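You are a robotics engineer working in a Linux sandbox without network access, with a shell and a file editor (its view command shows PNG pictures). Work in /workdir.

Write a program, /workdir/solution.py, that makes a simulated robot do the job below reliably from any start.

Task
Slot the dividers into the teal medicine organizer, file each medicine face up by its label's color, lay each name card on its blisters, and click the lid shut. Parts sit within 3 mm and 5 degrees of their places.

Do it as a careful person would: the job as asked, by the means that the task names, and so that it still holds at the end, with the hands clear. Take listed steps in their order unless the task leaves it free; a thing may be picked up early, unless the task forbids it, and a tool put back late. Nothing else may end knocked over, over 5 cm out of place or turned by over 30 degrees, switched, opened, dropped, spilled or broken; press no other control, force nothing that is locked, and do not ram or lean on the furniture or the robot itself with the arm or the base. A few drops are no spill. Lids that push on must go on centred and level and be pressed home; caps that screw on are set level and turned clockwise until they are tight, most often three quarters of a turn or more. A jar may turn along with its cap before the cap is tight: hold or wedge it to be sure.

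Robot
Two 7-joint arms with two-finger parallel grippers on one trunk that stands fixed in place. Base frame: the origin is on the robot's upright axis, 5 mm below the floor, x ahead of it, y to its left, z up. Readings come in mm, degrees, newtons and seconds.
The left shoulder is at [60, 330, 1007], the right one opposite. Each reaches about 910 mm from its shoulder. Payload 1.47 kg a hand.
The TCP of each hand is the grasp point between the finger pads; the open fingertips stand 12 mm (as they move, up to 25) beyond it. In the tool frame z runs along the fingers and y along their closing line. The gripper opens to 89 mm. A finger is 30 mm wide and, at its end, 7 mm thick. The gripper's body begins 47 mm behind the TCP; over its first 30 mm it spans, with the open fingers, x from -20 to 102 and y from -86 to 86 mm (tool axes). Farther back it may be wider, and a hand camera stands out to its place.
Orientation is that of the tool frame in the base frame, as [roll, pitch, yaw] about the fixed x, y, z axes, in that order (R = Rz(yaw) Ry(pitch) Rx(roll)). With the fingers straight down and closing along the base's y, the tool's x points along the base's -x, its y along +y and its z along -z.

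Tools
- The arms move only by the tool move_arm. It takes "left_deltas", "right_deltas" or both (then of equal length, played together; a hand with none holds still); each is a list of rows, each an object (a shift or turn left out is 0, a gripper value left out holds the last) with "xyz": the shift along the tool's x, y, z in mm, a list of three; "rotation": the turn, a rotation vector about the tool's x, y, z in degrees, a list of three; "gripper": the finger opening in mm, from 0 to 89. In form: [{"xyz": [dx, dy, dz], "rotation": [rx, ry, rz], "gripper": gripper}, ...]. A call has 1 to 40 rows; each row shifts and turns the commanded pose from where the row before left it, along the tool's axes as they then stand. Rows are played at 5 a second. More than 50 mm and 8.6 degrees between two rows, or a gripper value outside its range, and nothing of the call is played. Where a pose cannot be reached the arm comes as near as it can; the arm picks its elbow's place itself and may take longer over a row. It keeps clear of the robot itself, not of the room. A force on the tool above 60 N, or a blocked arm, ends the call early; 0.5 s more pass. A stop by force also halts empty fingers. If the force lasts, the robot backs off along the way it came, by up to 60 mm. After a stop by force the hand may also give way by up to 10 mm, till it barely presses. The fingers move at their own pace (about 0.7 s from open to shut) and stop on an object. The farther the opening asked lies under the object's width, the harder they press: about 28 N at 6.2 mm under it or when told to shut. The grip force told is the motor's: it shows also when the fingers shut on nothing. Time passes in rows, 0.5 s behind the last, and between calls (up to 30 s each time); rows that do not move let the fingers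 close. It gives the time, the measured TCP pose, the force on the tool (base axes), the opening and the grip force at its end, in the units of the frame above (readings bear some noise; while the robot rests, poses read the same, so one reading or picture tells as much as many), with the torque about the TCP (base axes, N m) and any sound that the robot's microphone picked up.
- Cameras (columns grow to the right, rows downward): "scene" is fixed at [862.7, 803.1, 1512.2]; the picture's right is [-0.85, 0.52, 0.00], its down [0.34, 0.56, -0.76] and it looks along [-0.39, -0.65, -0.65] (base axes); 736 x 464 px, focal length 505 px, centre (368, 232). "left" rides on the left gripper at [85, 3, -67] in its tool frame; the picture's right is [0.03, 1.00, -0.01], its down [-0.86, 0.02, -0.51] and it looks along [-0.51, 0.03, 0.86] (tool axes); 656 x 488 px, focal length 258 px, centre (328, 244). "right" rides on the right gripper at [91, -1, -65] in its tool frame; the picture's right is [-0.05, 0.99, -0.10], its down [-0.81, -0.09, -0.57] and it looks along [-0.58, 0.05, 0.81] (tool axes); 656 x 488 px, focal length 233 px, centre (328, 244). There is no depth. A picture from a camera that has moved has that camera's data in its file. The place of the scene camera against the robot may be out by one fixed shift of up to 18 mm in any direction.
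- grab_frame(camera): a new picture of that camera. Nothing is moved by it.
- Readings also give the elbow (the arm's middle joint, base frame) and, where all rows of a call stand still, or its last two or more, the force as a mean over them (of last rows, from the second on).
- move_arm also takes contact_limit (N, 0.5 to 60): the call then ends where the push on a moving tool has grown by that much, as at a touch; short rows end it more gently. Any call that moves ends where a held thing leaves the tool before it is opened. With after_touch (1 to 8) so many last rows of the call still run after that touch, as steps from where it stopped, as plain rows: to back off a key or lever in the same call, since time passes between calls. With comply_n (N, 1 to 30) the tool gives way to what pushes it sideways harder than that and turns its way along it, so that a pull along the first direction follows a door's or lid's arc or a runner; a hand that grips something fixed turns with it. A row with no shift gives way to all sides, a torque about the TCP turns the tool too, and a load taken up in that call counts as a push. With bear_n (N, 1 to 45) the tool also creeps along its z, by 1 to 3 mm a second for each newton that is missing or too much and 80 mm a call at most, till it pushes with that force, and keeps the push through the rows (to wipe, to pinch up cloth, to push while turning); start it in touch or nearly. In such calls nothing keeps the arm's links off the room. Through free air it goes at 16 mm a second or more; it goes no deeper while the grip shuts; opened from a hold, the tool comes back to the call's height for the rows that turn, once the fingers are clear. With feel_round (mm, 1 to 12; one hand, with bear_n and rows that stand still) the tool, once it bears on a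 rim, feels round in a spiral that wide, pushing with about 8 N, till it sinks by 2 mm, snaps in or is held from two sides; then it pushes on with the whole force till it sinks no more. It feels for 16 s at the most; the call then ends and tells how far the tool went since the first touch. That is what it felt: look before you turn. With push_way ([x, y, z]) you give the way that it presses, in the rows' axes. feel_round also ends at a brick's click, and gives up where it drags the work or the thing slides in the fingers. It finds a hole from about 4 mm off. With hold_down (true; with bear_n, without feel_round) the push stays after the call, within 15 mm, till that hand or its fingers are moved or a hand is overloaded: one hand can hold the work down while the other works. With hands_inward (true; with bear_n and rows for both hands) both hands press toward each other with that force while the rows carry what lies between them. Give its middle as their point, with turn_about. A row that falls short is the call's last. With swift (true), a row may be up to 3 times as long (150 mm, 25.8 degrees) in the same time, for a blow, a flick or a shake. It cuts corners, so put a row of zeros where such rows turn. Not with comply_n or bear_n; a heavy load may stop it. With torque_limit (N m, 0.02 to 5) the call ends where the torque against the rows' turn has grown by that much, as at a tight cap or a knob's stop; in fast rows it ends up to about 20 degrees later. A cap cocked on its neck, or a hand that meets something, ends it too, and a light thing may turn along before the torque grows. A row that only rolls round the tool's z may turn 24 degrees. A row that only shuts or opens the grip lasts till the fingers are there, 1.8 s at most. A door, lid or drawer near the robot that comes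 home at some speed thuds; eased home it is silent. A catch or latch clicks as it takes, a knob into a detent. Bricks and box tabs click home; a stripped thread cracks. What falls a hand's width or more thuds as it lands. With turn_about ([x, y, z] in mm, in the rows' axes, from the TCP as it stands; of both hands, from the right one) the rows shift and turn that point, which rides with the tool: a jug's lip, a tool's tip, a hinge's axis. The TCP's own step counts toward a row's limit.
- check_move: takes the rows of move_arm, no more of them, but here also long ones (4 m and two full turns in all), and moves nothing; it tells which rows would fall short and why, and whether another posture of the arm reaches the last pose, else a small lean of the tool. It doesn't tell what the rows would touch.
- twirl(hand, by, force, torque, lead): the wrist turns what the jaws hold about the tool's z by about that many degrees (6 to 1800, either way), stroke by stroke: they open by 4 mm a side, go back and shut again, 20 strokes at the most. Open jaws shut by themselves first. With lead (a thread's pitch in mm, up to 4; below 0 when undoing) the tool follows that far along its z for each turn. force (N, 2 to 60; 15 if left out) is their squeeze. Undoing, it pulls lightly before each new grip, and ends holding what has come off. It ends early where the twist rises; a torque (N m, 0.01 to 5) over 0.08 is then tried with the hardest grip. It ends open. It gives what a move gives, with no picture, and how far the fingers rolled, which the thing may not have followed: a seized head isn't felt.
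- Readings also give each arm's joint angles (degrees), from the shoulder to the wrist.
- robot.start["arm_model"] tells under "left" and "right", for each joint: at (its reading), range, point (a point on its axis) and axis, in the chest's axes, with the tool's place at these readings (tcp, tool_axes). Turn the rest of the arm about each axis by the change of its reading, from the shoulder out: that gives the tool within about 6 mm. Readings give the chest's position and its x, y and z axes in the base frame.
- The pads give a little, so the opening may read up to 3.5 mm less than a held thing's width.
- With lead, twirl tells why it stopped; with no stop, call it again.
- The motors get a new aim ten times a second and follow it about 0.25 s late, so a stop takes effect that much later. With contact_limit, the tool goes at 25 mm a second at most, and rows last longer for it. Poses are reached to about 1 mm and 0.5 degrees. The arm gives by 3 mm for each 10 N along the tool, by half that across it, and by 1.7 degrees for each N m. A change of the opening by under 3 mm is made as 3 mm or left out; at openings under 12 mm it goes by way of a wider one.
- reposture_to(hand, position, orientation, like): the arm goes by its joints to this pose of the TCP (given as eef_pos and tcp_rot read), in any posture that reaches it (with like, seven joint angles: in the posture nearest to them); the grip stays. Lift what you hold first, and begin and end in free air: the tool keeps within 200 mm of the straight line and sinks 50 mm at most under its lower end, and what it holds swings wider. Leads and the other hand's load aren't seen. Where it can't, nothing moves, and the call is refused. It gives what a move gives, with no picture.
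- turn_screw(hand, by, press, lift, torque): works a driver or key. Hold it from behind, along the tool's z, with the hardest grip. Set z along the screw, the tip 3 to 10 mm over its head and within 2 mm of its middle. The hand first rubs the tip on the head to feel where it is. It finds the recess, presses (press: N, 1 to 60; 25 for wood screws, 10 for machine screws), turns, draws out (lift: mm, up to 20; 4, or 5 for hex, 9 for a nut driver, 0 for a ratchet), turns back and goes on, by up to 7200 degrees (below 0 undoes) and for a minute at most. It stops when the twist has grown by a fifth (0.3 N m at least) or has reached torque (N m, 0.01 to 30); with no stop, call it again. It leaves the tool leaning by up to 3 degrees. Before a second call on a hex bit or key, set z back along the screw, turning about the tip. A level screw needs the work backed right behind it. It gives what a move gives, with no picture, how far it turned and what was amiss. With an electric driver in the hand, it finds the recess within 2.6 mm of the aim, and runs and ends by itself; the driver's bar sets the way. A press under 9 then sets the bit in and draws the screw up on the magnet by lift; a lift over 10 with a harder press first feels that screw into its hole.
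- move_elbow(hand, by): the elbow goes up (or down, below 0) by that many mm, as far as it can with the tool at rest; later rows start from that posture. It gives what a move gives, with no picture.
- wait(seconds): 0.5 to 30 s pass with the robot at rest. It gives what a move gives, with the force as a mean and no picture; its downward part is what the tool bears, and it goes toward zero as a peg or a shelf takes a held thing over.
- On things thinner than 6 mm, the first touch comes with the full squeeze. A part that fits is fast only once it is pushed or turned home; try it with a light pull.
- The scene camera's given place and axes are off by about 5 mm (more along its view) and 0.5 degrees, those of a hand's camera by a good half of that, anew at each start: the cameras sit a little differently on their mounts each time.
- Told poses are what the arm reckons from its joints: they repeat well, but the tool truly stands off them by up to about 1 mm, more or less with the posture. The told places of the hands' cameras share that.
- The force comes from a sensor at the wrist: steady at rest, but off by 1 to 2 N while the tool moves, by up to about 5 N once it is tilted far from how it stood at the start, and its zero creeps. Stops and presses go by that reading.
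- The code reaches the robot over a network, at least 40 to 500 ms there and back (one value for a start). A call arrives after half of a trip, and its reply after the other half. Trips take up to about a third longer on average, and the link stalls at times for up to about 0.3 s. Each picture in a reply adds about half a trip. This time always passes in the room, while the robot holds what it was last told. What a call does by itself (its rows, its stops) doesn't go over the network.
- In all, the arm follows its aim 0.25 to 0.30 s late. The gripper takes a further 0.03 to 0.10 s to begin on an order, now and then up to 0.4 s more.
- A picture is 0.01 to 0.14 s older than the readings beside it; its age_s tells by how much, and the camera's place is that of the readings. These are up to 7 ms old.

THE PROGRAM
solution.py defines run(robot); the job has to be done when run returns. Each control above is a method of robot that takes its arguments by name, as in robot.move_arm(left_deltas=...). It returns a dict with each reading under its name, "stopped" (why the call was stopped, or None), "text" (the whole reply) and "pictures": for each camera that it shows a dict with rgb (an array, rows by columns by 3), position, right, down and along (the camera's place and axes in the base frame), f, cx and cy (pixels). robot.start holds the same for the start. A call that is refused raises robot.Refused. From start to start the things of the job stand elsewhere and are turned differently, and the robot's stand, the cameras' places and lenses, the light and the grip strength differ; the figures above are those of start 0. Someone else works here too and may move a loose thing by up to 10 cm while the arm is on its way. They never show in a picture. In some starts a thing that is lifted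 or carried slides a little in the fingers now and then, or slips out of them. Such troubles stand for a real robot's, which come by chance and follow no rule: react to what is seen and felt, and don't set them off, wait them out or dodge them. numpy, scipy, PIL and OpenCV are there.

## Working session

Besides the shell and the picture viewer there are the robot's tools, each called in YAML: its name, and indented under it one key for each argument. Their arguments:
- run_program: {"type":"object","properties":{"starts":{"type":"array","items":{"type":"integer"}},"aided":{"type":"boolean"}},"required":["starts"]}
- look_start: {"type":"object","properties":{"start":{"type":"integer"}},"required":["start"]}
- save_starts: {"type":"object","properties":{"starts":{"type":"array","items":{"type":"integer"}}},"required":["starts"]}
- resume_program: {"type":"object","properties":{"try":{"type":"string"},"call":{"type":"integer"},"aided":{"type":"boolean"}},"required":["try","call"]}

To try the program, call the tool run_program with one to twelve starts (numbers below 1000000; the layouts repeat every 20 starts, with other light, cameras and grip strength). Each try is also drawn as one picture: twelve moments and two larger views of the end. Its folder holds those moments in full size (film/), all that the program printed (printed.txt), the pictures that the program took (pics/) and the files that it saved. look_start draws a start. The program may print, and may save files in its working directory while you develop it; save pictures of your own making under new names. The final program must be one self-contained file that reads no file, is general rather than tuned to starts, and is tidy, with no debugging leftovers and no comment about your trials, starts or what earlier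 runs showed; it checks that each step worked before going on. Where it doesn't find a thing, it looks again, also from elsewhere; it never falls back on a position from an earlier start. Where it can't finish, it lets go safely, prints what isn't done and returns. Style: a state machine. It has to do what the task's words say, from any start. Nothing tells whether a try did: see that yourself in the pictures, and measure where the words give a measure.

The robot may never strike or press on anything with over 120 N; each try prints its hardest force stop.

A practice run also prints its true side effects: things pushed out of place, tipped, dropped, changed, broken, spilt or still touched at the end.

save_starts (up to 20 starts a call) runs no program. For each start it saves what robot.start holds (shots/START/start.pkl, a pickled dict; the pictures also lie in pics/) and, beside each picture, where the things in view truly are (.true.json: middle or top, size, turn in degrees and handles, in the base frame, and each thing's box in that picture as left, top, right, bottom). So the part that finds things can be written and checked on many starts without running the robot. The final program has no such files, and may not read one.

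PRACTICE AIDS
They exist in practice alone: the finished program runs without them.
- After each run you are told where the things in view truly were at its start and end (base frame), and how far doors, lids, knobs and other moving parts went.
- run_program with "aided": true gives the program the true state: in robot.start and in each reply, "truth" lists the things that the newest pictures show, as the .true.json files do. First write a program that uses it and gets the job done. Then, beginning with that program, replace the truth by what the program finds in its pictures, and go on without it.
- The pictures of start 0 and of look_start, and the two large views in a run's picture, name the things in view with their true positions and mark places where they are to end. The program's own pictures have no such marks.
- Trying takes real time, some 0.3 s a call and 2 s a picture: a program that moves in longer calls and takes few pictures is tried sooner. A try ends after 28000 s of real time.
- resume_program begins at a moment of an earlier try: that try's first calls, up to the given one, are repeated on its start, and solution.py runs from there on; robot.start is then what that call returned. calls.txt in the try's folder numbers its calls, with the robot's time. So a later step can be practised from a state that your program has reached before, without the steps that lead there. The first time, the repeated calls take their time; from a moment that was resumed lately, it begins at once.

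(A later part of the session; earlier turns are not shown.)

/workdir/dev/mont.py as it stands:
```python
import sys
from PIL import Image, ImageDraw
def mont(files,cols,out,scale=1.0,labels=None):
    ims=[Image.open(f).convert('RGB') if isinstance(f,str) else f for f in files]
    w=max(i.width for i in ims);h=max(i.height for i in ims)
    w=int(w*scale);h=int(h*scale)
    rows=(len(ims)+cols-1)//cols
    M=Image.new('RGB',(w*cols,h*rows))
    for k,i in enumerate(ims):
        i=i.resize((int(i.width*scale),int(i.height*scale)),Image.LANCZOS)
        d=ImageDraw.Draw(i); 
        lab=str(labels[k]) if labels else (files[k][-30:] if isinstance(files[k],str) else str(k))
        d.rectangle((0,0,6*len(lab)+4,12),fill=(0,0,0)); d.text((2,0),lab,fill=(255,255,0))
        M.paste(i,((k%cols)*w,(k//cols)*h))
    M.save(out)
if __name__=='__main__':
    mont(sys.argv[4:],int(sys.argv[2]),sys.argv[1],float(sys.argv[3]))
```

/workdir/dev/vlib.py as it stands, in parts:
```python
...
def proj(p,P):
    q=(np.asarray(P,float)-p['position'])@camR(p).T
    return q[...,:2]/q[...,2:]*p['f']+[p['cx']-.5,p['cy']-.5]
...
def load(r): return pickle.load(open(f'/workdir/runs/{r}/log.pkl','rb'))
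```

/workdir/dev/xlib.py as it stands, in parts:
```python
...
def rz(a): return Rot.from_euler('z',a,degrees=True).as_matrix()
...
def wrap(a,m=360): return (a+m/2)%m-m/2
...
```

View /workdir/tmp/a.png

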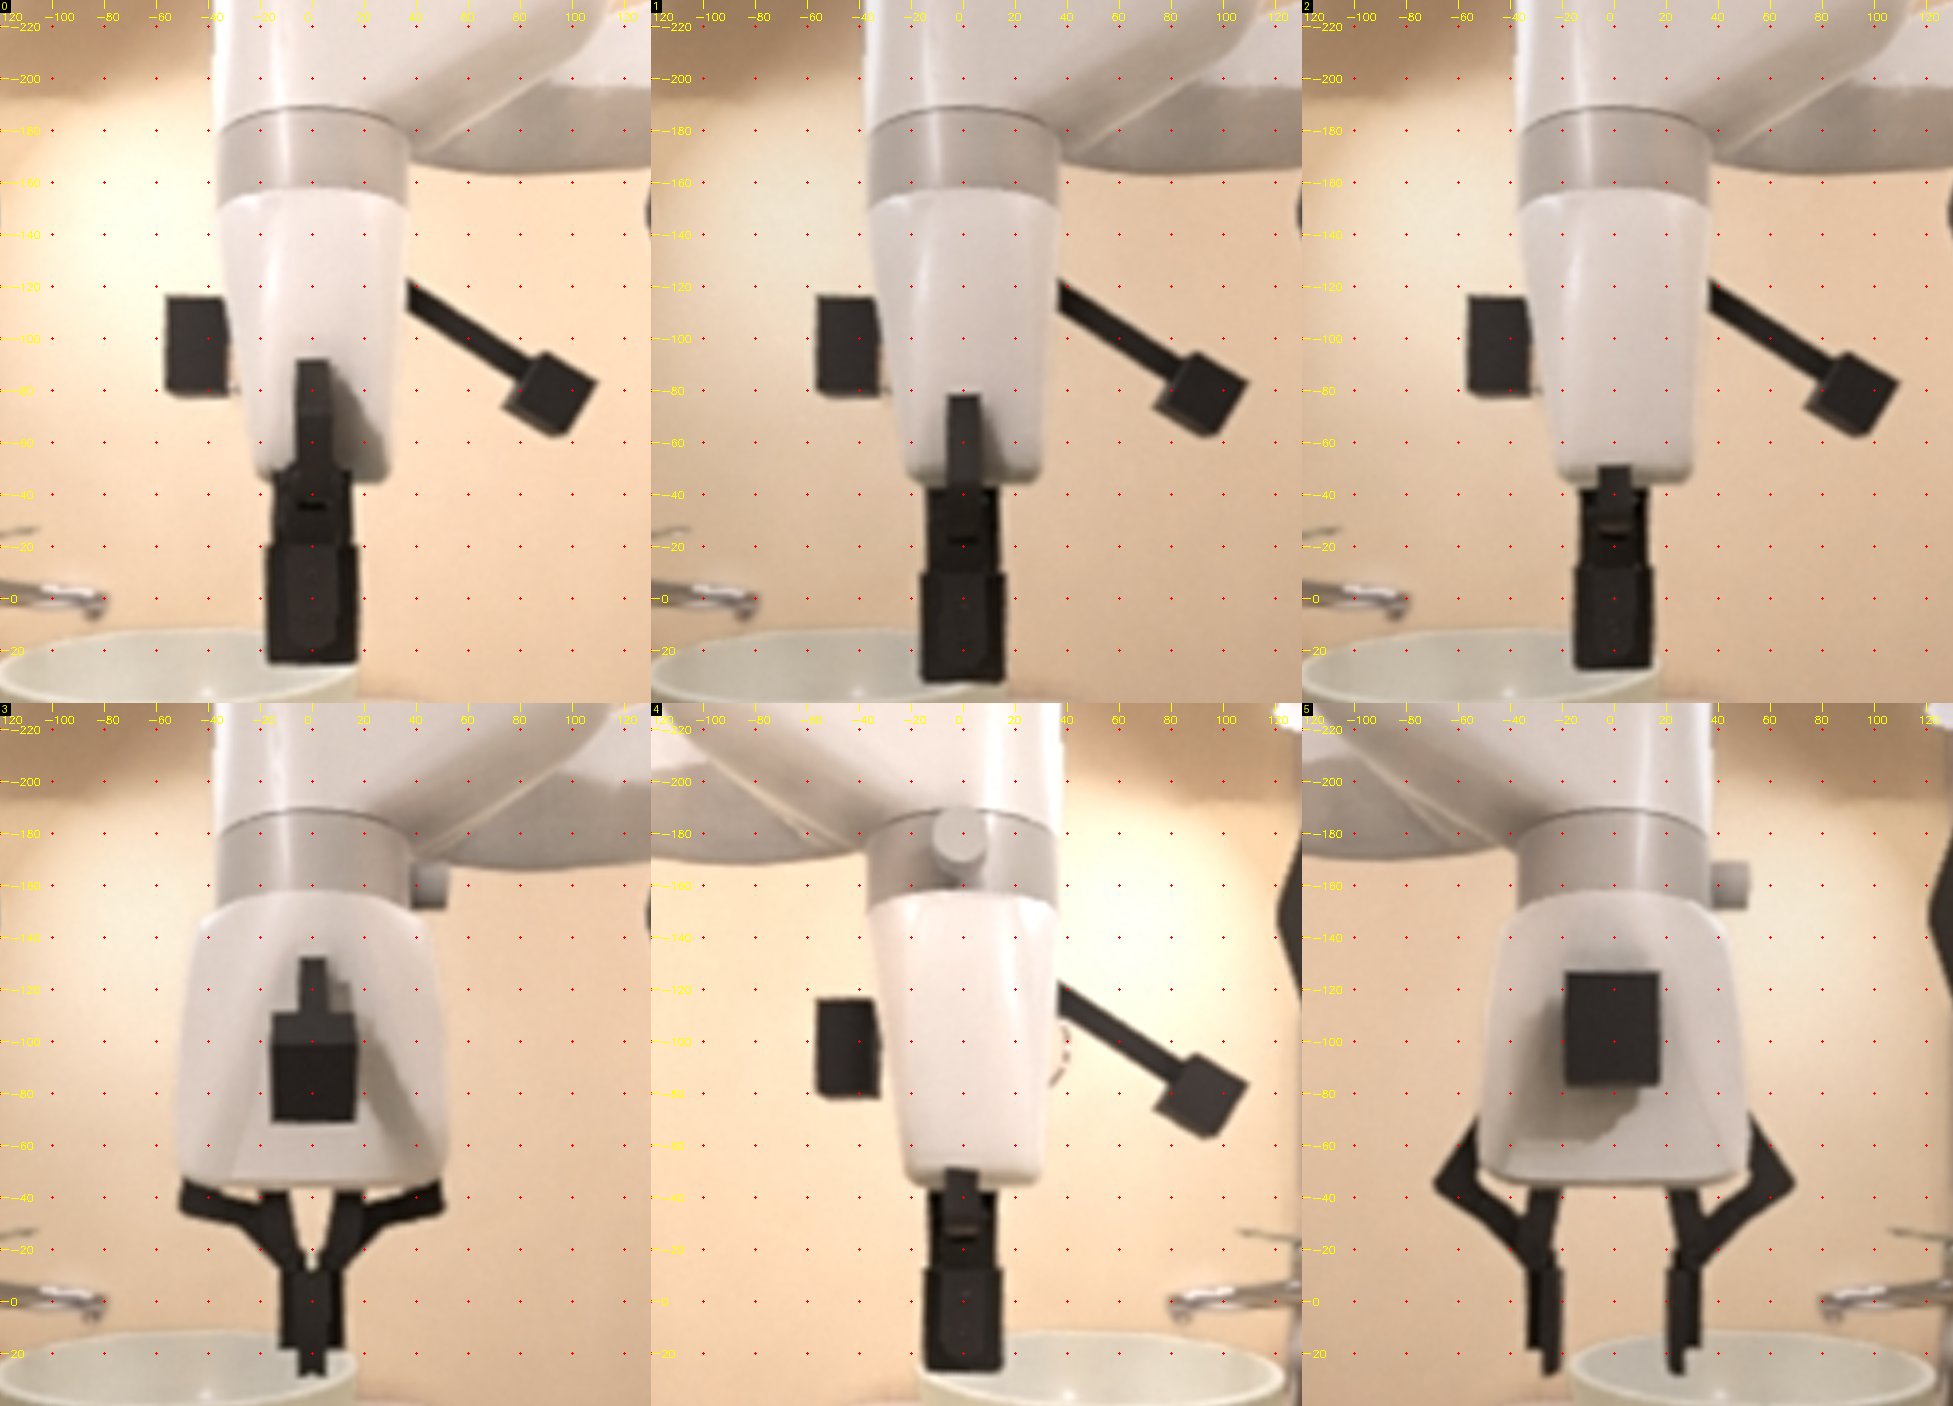

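```bash
cd /workdir
cat > dev/g4.py <<'E'
from vlib import *
L=load('004_start9')
ims=[Image.fromarray(L[i]['pic']['rgb']).crop(b).resize((640,640),Image.LANCZOS) for i,b in [(-8,(140,60,460,380)),(-7,(140,100,460,420)),(-6,(220,180,400,360)),(-5,(220,180,400,360)),(-4,(220,160,400,340)),(-3,(260,180,360,280))]]
mont(ims,3,'/workdir/tmp/a.png',0.9)
import json
for s in list(range(28))+[40,41,42,43,1000,1001]:
    d=pickle.load(open(f'../shots/{s}/start.pkl','rb'))
    for h in('left','right'):
        R=Rot.from_euler('xyz',d[h+'_tcp_rot'],degrees=True).as_matrix();p=d['pictures'][h]
        sys.stdout.write(str((R.T@(p['position']-d[h+'_eef_pos'])).round().astype(int))+str((R.T@p['along']).round(2)))
    if s%2: sys.stdout.write('\n')
E
sed -i 's/^def print(\*a,\*\*k).*/def print(*a,**k): builtins.print(*a,**k,file=_f,flush=True)/' dev/xlib.py; cd dev; python3 g4.py | head -9
```

```text
[ 85   3 -67][-0.52  0.03  0.86][ 92  -2 -64][-0.58  0.05  0.81][ 92   5 -64][-0.55  0.04  0.84][ 85  -2 -65][-0.47  0.03  0.88]
[ 92  -2 -66][-0.53 -0.05  0.85][ 85   0 -64][-0.56 -0.03  0.83][ 86   3 -68][-0.58  0.05  0.81][ 91   2 -66][-0.57 -0.04  0.82]
[ 87   6 -65][-0.53  0.01  0.85][ 91  -4 -63][-0.55 -0.04  0.83][ 90   3 -67][-0.53  0.07  0.85][ 91  -3 -67][-0.54 -0.03  0.84]
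[ 92   5 -70][-0.48  0.02  0.88][ 95   1 -66][-0.46 -0.04  0.89][ 86  -4 -66][-0.52  0.01  0.85][ 93  -5 -63][-0.55 -0.06  0.83]
[ 88   2 -68][-0.48  0.04  0.88][ 95   4 -67][-0.57 -0.05  0.82][ 91   0 -65][-0.48  0.06  0.88][ 90   4 -62][-0.51  0.06  0.86]
[ 91  -3 -65][-0.5   0.02  0.87][ 89   4 -63][-0.58 -0.06  0.81][ 91   1 -69][-0.51  0.06  0.85][ 86  -3 -63][-0.51 -0.07  0.86]
[ 86   0 -64][-0.44 -0.03  0.9 ][ 91   5 -65][-0.56  0.04  0.83][ 92   1 -67][-0.52  0.02  0.85][ 89   5 -66][-0.5   0.06  0.86]
[ 83  -2 -65][-0.46  0.05  0.89][ 92  -1 -64][-0.46 -0.01  0.89][ 92  -3 -66][-0.5  -0.03  0.87][ 89   0 -66][-0.59  0.02  0.81]
[ 87   1 -67][-0.5   0.01  0.86][ 93  -4 -63][-0.5   0.07  0.86][ 87  -5 -65][-0.51  0.04  0.86][ 97  -4 -68][-0.48 -0.02  0.88]
```

View /workdir/tmp/a.png

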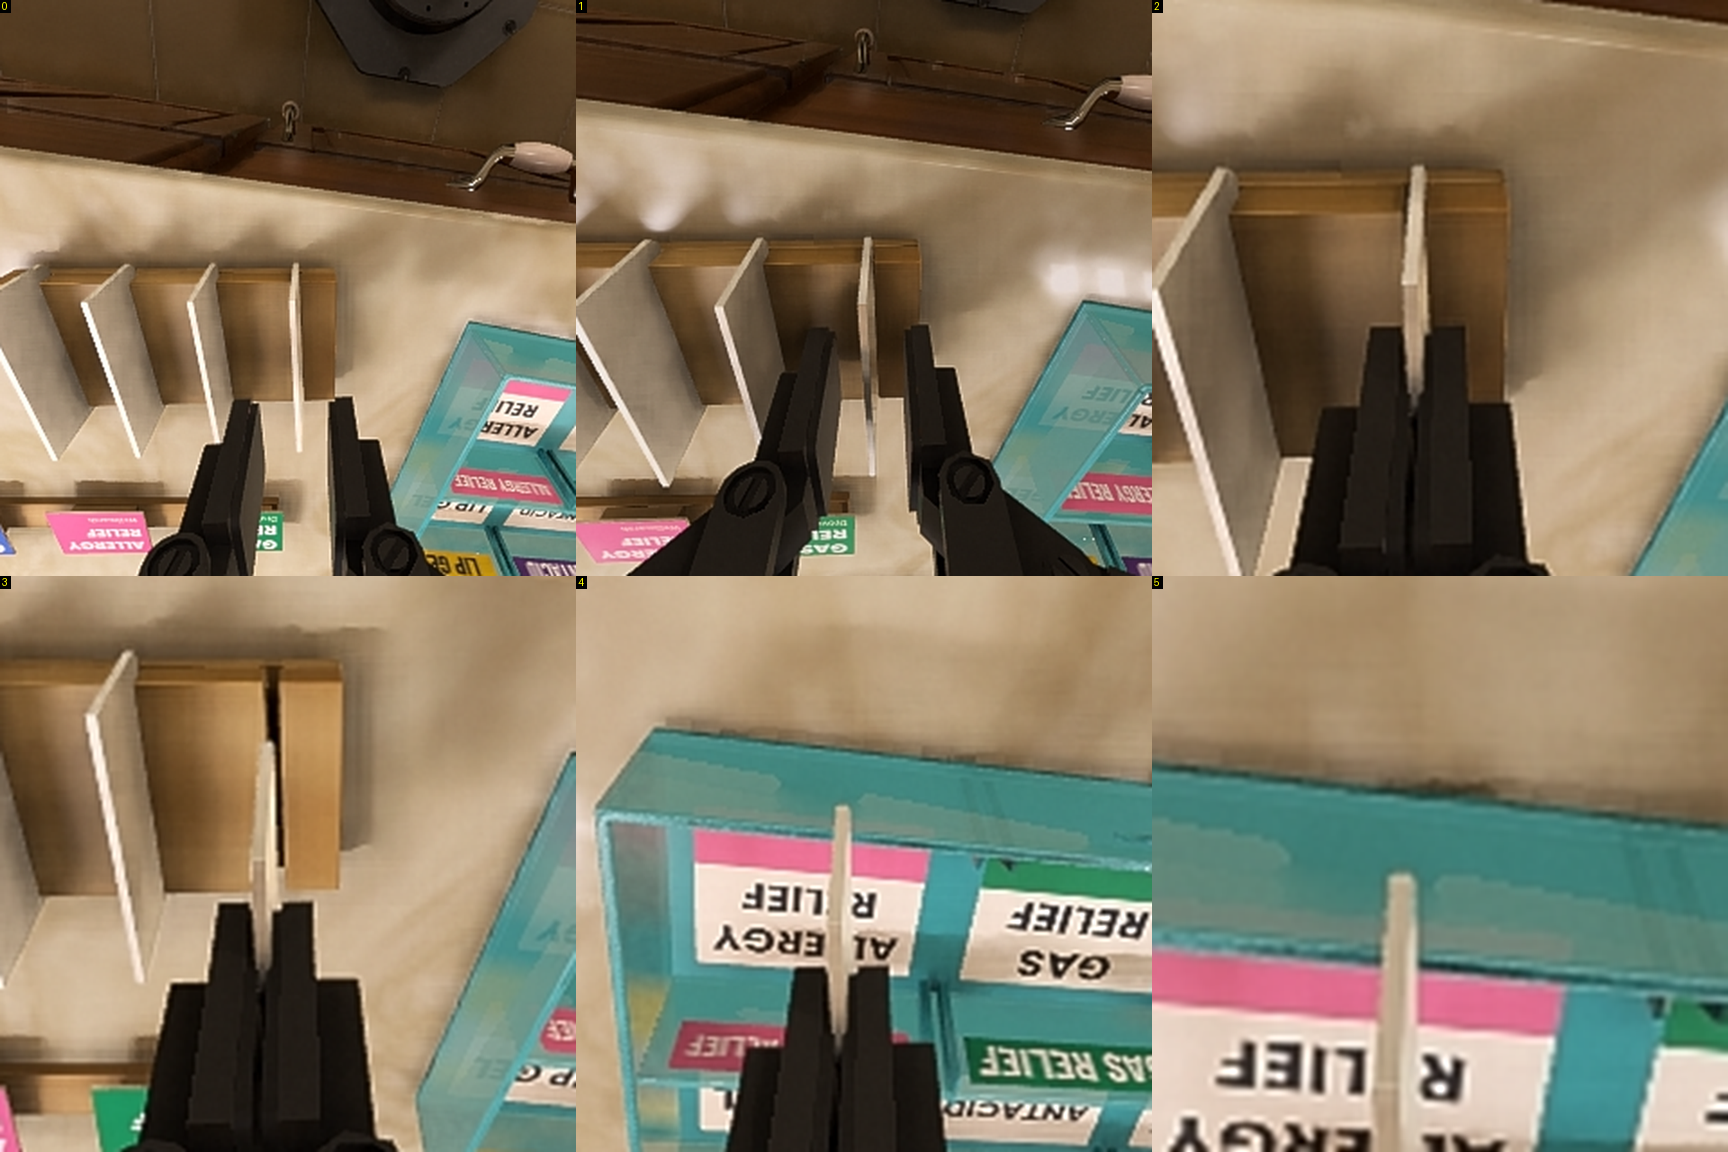

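```bash
cd /workdir && cat > dev/g5.py <<'E'
from vlib import *
import json,os,builtins
print=builtins.print
S={}
def add(k,p,P):
    uv=proj(p,P); im=p['rgb']
    if uv.min()<0 or uv[:,0].max()>650 or uv[:,1].max()>280: return
    c=im[uv[:,1].round().astype(int),uv[:,0].round().astype(int)].astype(np.float32)
    hsv=cv2.cvtColor(c[None]/255,cv2.COLOR_RGB2HSV)[0]
    if 'bundle' in k:
        tgt={'p':335,'b':222,'g':140}[k[0]]
        i=np.argsort(-hsv[:,1]*hsv[:,2]*np.cos(np.radians(hsv[:,0]-tgt)))[:len(c)//6]
    else: i=np.argsort(-hsv[:,1])[:len(c)//2]
    S.setdefault(k,[]).append(cv2.cvtColor(np.median(c[i],0)[None,None]/255,cv2.COLOR_RGB2HSV)[0,0])
g=np.array([[a,b,0] for a in np.linspace(-1,1,15) for b in np.linspace(-1,1,15)])
for s in os.listdir('../shots'):
    d=pickle.load(open(f'../shots/{s}/start.pkl','rb'))
    for h in('left','right'):
        p=d['pictures'][h]
        for t in json.load(open(f'../shots/{s}/pics/000_{h}.true.json'))['things']:
            if 'size' not in t: continue
            R=rz(t['yaw']);c=np.array(t['centre'])
            if 'organizer' in t['name']:
                R=rz(t['yaw']+90)
                for n,v in zip(('Lpink','Lgreen','Lblue'),(-76,0,76)): add(n,p,c+(g*[3,15,0]+[-44,v,-19])@R.T)
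                add('teal',p,c+(g*[10,2,0]+[-30,38,-19])@R.T); add('tealwall',p,c+(g[:,[2,0,1]]*[0,80,15]+[-75,0,0])@R.T)
                add('counter',p,c+(g*[8,100,0]+[-95,0,-21])@R.T)
            elif 'divider'!=t['name'][6:]: add(t['name'],p,c+(g*np.array(t['size'])*.33+[0,0,t['size'][2]/2])@R.T)
for k,v in S.items():
    v=np.array(v)
    if len(v)<8: continue
    m=np.degrees(np.angle(np.exp(1j*np.radians(v[:,0])).mean()))%360; hh=m+wrap(v[:,0]-m)
    print(k[:20].ljust(20),len(v),np.percentile(hh,[0,5,50,95,100]).round(),np.percentile(v[:,1],[0,5,50,95,100]).round(2),np.percentile(v[:,2],[0,50,100]).round(2))
E
cd dev; python3 g5.py; cd ..;  python3 - <<'E'
import sys; sys.path.insert(0,'dev')
from mont import *
ss=[1,3,5,7,10,12,13,15,16,18,19,22,25,41,1002,999999]
mont([Image.open(f'shots/{s}/pics/000_left.png').crop((40,110,656,370)) for s in ss[:15]],3,'tmp/a.png',1,ss)
E
```

```text
Lpink                79 [163. 318. 335. 348. 505.] [0.14 0.26 0.44 0.52 0.57] [0.49 0.88 1.  ]
Lgreen               78 [106. 138. 148. 162. 177.] [0.19 0.38 0.59 0.72 0.76] [0.4  0.58 0.76]
Lblue                75 [138. 206. 218. 224. 229.] [0.03 0.41 0.55 0.62 0.66] [0.55 0.79 0.99]
teal                 75 [149. 160. 179. 190. 206.] [0.14 0.22 0.45 0.6  0.64] [0.45 0.7  0.89]
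tealwall             76 [ 31.  42. 159. 180. 184.] [0.08 0.16 0.28 0.45 0.64] [0.4  0.6  0.85]
counter              75 [16. 22. 37. 67. 85.] [0.12 0.15 0.27 0.44 0.49] [0.56 0.76 1.  ]
cold and cough carto 40 [-24.  -6.   1.  17.  22.] [0.08 0.18 0.63 0.75 0.82] [0.7  0.84 0.99]
antacid tub          48 [231. 263. 279. 312. 334.] [0.1  0.13 0.39 0.53 0.56] [0.39 0.55 1.  ]
lip gel pot          56 [36. 43. 49. 57. 72.] [0.07 0.2  0.75 0.9  0.94] [0.68 0.86 1.  ]
blue blister bundle  50 [213. 217. 227. 265. 274.] [0.08 0.11 0.23 0.39 0.44] [0.49 0.69 0.92]
green blister bundle 41 [ 56.  82. 115. 148. 154.] [0.1  0.13 0.25 0.35 0.38] [0.5  0.65 0.82]
gas relief card      37 [ 74.  92. 142. 163. 263.] [0.04 0.1  0.45 0.71 0.74] [0.48 0.67 0.99]
pink blister bundle  53 [312. 333. 350. 367. 373.] [0.17 0.18 0.28 0.38 0.43] [0.72 0.82 0.97]
allergy relief card  35 [300. 312. 334. 344. 420.] [0.   0.13 0.35 0.46 0.57] [0.75 0.92 1.  ]
divider holder       61 [23. 26. 34. 46. 55.] [0.13 0.21 0.42 0.6  0.63] [0.35 0.5  0.64]
cramp relief card    29 [206. 211. 223. 269. 360.] [0.   0.03 0.28 0.42 0.47] [0.66 0.79 1.  ]
```

View /workdir/tmp/a.png

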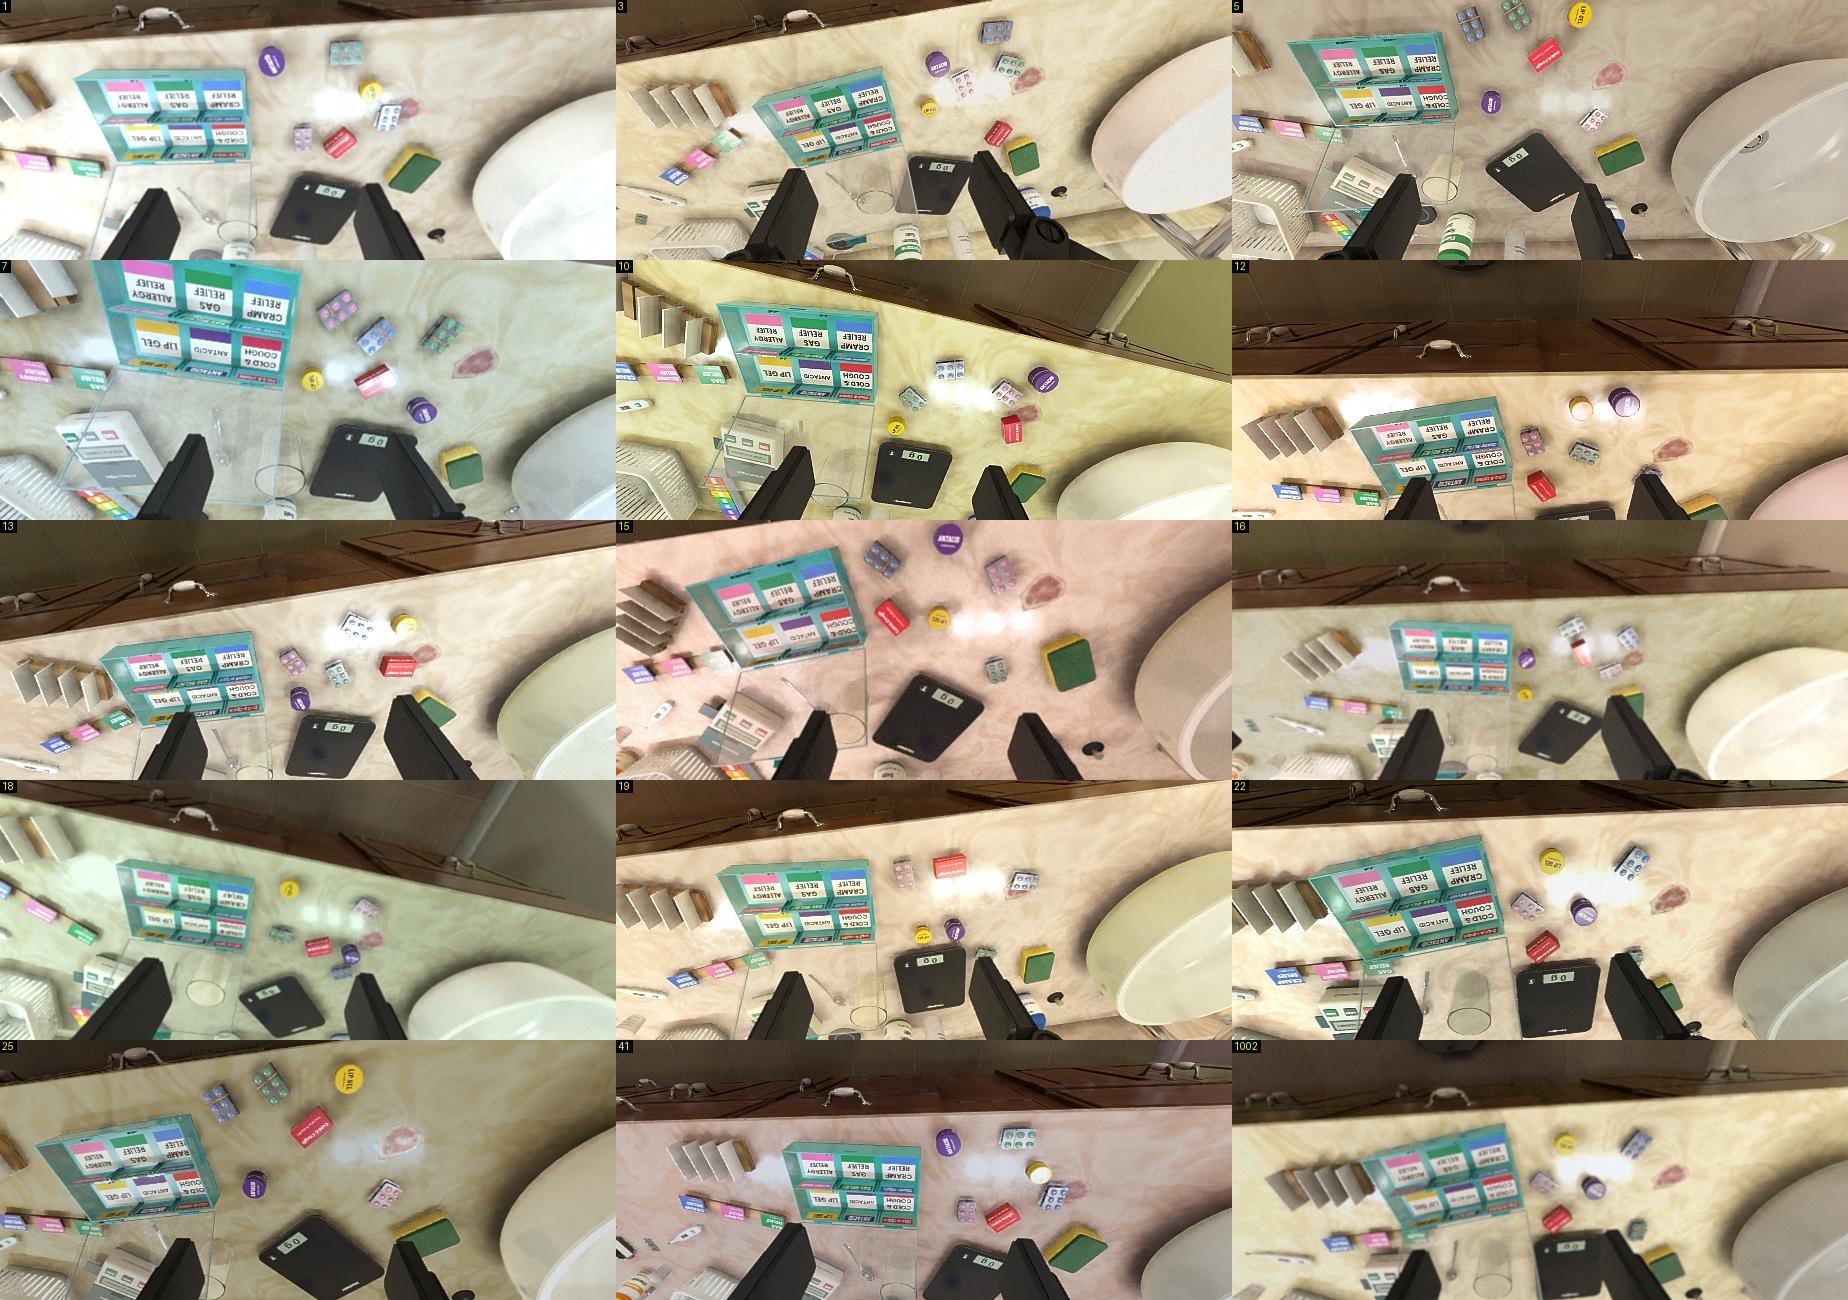

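```bash
cd /workdir && ls -la . dev runs && cat dev/xlib.py && cat dev/vlib.py
```

```text
.:
total 44
drwxr-xr-x  8 agent agent 4096 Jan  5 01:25 .
drwxr-xr-x 22 root  root  4096 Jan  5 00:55 ..
drwxr-xr-x  2 agent agent 4096 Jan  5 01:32 dev
drwxr-xr-x  2 agent agent 4096 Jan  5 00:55 pics
drwxr-xr-x  8 agent agent 4096 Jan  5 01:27 runs
drwxr-xr-x 42 agent agent 4096 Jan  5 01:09 shots
-rw-r--r--  1 agent agent 7366 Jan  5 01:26 solution.py
drwxr-xr-x  3 agent agent 4096 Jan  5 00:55 start0
drwxr-xr-x  2 agent agent 4096 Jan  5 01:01 tmp

dev:
total 68
drwxr-xr-x 2 agent agent 4096 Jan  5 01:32 .
drwxr-xr-x 8 agent agent 4096 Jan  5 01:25 ..
-rw-r--r-- 1 agent agent 1631 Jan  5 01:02 e1.py
-rw-r--r-- 1 agent agent 1702 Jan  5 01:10 e2.py
-rw-r--r-- 1 agent agent 2765 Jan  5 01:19 e3.py
-rw-r--r-- 1 agent agent 3047 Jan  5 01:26 e4.py
-rw-r--r-- 1 agent agent  272 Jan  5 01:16 g1.py
-rw-r--r-- 1 agent agent  422 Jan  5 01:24 g2.py
-rw-r--r-- 1 agent agent  478 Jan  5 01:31 g3.py
-rw-r--r-- 1 agent agent  704 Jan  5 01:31 g4.py
-rw-r--r-- 1 agent agent 1836 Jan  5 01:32 g5.py
-rw-r--r-- 1 agent agent  824 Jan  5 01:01 mont.py
-rw-r--r-- 1 agent agent  335 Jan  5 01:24 pp.py
-rw-r--r-- 1 agent agent  865 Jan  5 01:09 summ.py
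-rw-r--r-- 1 agent agent 1260 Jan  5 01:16 vlib.py
-rw-r--r-- 1 agent agent 4319 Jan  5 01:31 xlib.py

runs:
total 32
drwxr-xr-x 8 agent agent 4096 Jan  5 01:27 .
drwxr-xr-x 8 agent agent 4096 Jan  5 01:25 ..
drwxr-xr-x 4 agent agent 4096 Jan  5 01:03 002_start0
drwxr-xr-x 4 agent agent 4096 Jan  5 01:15 004_start9
drwxr-xr-x 4 agent agent 4096 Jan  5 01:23 005_start19
drwxr-xr-x 4 agent agent 4096 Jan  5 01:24 005_start4
drwxr-xr-x 4 agent agent 4096 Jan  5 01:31 006_start19
drwxr-xr-x 4 agent agent 4096 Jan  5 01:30 006_start8
import numpy as np, pickle, time
from scipy.spatial.transform import Rotation as Rot
def rz(a): return Rot.from_euler('z',a,degrees=True).as_matrix()
def ry(a): return Rot.from_euler('y',a,degrees=True).as_matrix()
def rx(a): return Rot.from_euler('x',a,degrees=True).as_matrix()
DOWN=np.diag([-1.,1,-1])
def down(yaw=0,tilt=0): return rz(yaw)@ry(tilt)@DOWN
class X:
    def __init__(s,robot):
        s.r=robot; s.last=robot.start; s.log=[]; s.truth=robot.start.get('truth')
        s.cmd={h:s.meas(h) for h in('left','right')}
    def meas(s,h): return np.array(s.last[h+'_eef_pos']),Rot.from_euler('xyz',s.last[h+'_tcp_rot'],degrees=True).as_matrix()
    def rows(s,h,p,R=None,g=None,step=45,rstep=8,hold=0):
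        p0,R0=s.cmd[h]; R=R0 if R is None else R; p=np.array(p,float)
        rv=Rot.from_matrix(R0.T@R).as_rotvec()
        n=max(1,int(np.ceil(max(np.linalg.norm(p-p0)/step,np.degrees(np.linalg.norm(rv))/rstep))))
        out=[]
        for i in range(n):
            Ri=R0@Rot.from_rotvec(rv*i/n).as_matrix()
            row={'xyz':(Ri.T@(p-p0)/n).tolist(),'rotation':np.degrees(rv/n).tolist()}
            if g is not None: row['gripper']=float(g)
            out.append(row)
        s.cmd[h]=(p,R)
        return out+[{'xyz':[0,0,0]}]*hold
    def go(s,h,p,R=None,g=None,step=45,rstep=8,hold=0,tag='',**kw):
        rows=s.rows(h,p,R,g,step,rstep,hold)
        for i in range(0,len(rows),40):
            s.last=s.r.move_arm(**{h+'_deltas':rows[i:i+40]},**kw)
            if s.last['stopped']: break
        s.show(h,tag)
        if s.last['stopped'] or 'bear_n' in kw or 'comply_n' in kw or np.linalg.norm(s.cmd[h][0]-s.meas(h)[0])>6: s.cmd[h]=s.meas(h)
        return s.last
    def rel(s,h,d,**kw): return s.go(h,s.cmd[h][0]+np.array(d,float),**kw)
    def grip(s,h,g,hold=1):
        s.last=s.r.move_arm(**{h+'_deltas':[{'gripper':float(g)}]+[{'xyz':[0,0,0]}]*hold}); s.show(h,'grip %.1f'%g); return s.last
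    def show(s,h,tag=''):
        l=s.last
        extra={k:v for k,v in l.items() if not k.startswith(('left','right','chest')) and k not in('text','pictures','truth','time_s','stopped','arm_model')}
        print('%6.1f'%l['time_s'],h[0],tag,'cmd',np.round(s.cmd[h][0],1),'at',l[h+'_eef_pos'],l[h+'_tcp_rot'],'F',l[h+'_force'],'T',l[h+'_wrist_torque'],'o',l[h+'_opening'],l[h+'_gripper_force'],(l['stopped'] or '')[:60])
        for ln in l['text'].split('\n'):
            if not ln.startswith(('time_s','left_','right_','chest','truth','stopped in')) and 'joints allow' not in ln: print('      TEXT',ln[:300])
    def pic(s,c,tag=''):
        r=s.r.grab_frame(camera=c); p=dict(r['pictures'][c]); p['rgb']=np.array(p['rgb'])
        e=dict(cam=c,tag=tag,pic=p,truth=r.get('truth'),read={k:v for k,v in s.last.items() if k not in('pictures','truth','text')},keys=list(r.keys()))
        s.log.append(e); 
        if r.get('truth'): s.truth=r['truth']
        return e
    def save(s): pickle.dump(s.log,open('log.pkl','wb'))
def find(truth,name): return [t for t in truth if t['name']==name]
import builtins
_f=open('log.txt','w') if __name__!='xlib' else None
def print(*a,**k): builtins.print(*a,**k,file=_f,flush=True)
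def wrap(a,m=360): return (a+m/2)%m-m/2
def az(h,p): return np.degrees(np.arctan2(p[1]-(330 if h=='left' else -330),p[0]-60))
def lean(R):
    z=R[:,2]; ax=np.cross([0,0,-1],z); n=np.linalg.norm(ax)
    rv=ax/n*np.arctan2(n,-z[2]) if n>1e-9 else np.zeros(3)
    Q=Rot.from_rotvec(-rv).as_matrix()@R
    return rv,np.degrees(np.arctan2(-Q[1,0],-Q[0,0]))
def travel(x,h,p,R,g=None):
    s=1 if h=='left' else -1; p0,R0=x.cmd[h]; p=np.array(p,float)
    l0,y0=lean(R0); l1,y1=lean(R); j=x.last[h+'_joint angles'][6]+180
    t0=j+wrap(s*(y0-az(h,p0))-j); t1=(s*(y1-az(h,p)))%360
    n=int(max(np.linalg.norm(p-p0)/45,abs(az(h,p)+s*t1-az(h,p0)-s*t0)/7,np.degrees(np.linalg.norm(l1-l0))/7))+1
    rows=[]
    for i in range(1,n+1):
        f=i/n; q=p0+(p-p0)*f
        rows+=x.rows(h,q,Rot.from_rotvec(l0+(l1-l0)*f).as_matrix()@down(az(h,q)+s*(t0+(t1-t0)*f)),g,49,8.5)
    for i in range(0,len(rows),40):
        x.last=x.r.move_arm(**{h+'_deltas':rows[i:i+40]})
        if x.last['stopped']: break
    x.show(h,'travel tw %.0f>%.0f %s'%(t0,t1,x.last[h+'_joint angles']))
    if x.last['stopped'] or np.linalg.norm(x.cmd[h][0]-x.meas(h)[0])>6: raise RuntimeError('short')
import numpy as np, cv2, pickle, sys
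from PIL import Image
sys.path.insert(0,'/workdir/dev')
from xlib import *
from mont import mont
def camR(p):
    R=np.array([p['right'],p['down'],p['along']],float); u,_,v=np.linalg.svd(R); return u@v
def proj(p,P):
    q=(np.asarray(P,float)-p['position'])@camR(p).T
    return q[...,:2]/q[...,2:]*p['f']+[p['cx']-.5,p['cy']-.5]
def rect(p,o,a,b,ra,rb,s):
    A=np.arange(ra[0],ra[1],1/s)+.5/s;B=np.arange(rb[0],rb[1],1/s)+.5/s
    P=np.array(o)+A[None,:,None]*np.array(a)+B[:,None,None]*np.array(b)
    uv=proj(p,P).astype(np.float32)
    return cv2.remap(p['rgb'],uv[...,0],uv[...,1],cv2.INTER_CUBIC)
def grid(im,ra,rb,s,st=10):
    im=im.copy()
    for v in range(int(np.ceil(ra[0]/st))*st,int(ra[1]),st):
        x=int((v-ra[0])*s); cv2.line(im,(x,0),(x,8),(255,255,0),1); cv2.putText(im,str(v),(x-8,20),0,.35,(255,255,0))
        for w in range(int(np.ceil(rb[0]/st))*st,int(rb[1]),st):
            cv2.circle(im,(x,int((w-rb[0])*s)),1,(255,0,0),-1)
    for v in range(int(np.ceil(rb[0]/st))*st,int(rb[1]),st):
        y=int((v-rb[0])*s); cv2.line(im,(0,y),(8,y),(255,255,0),1); cv2.putText(im,str(v),(10,y+4),0,.35,(255,255,0))
    return im
def load(r): return pickle.load(open(f'/workdir/runs/{r}/log.pkl','rb'))
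```

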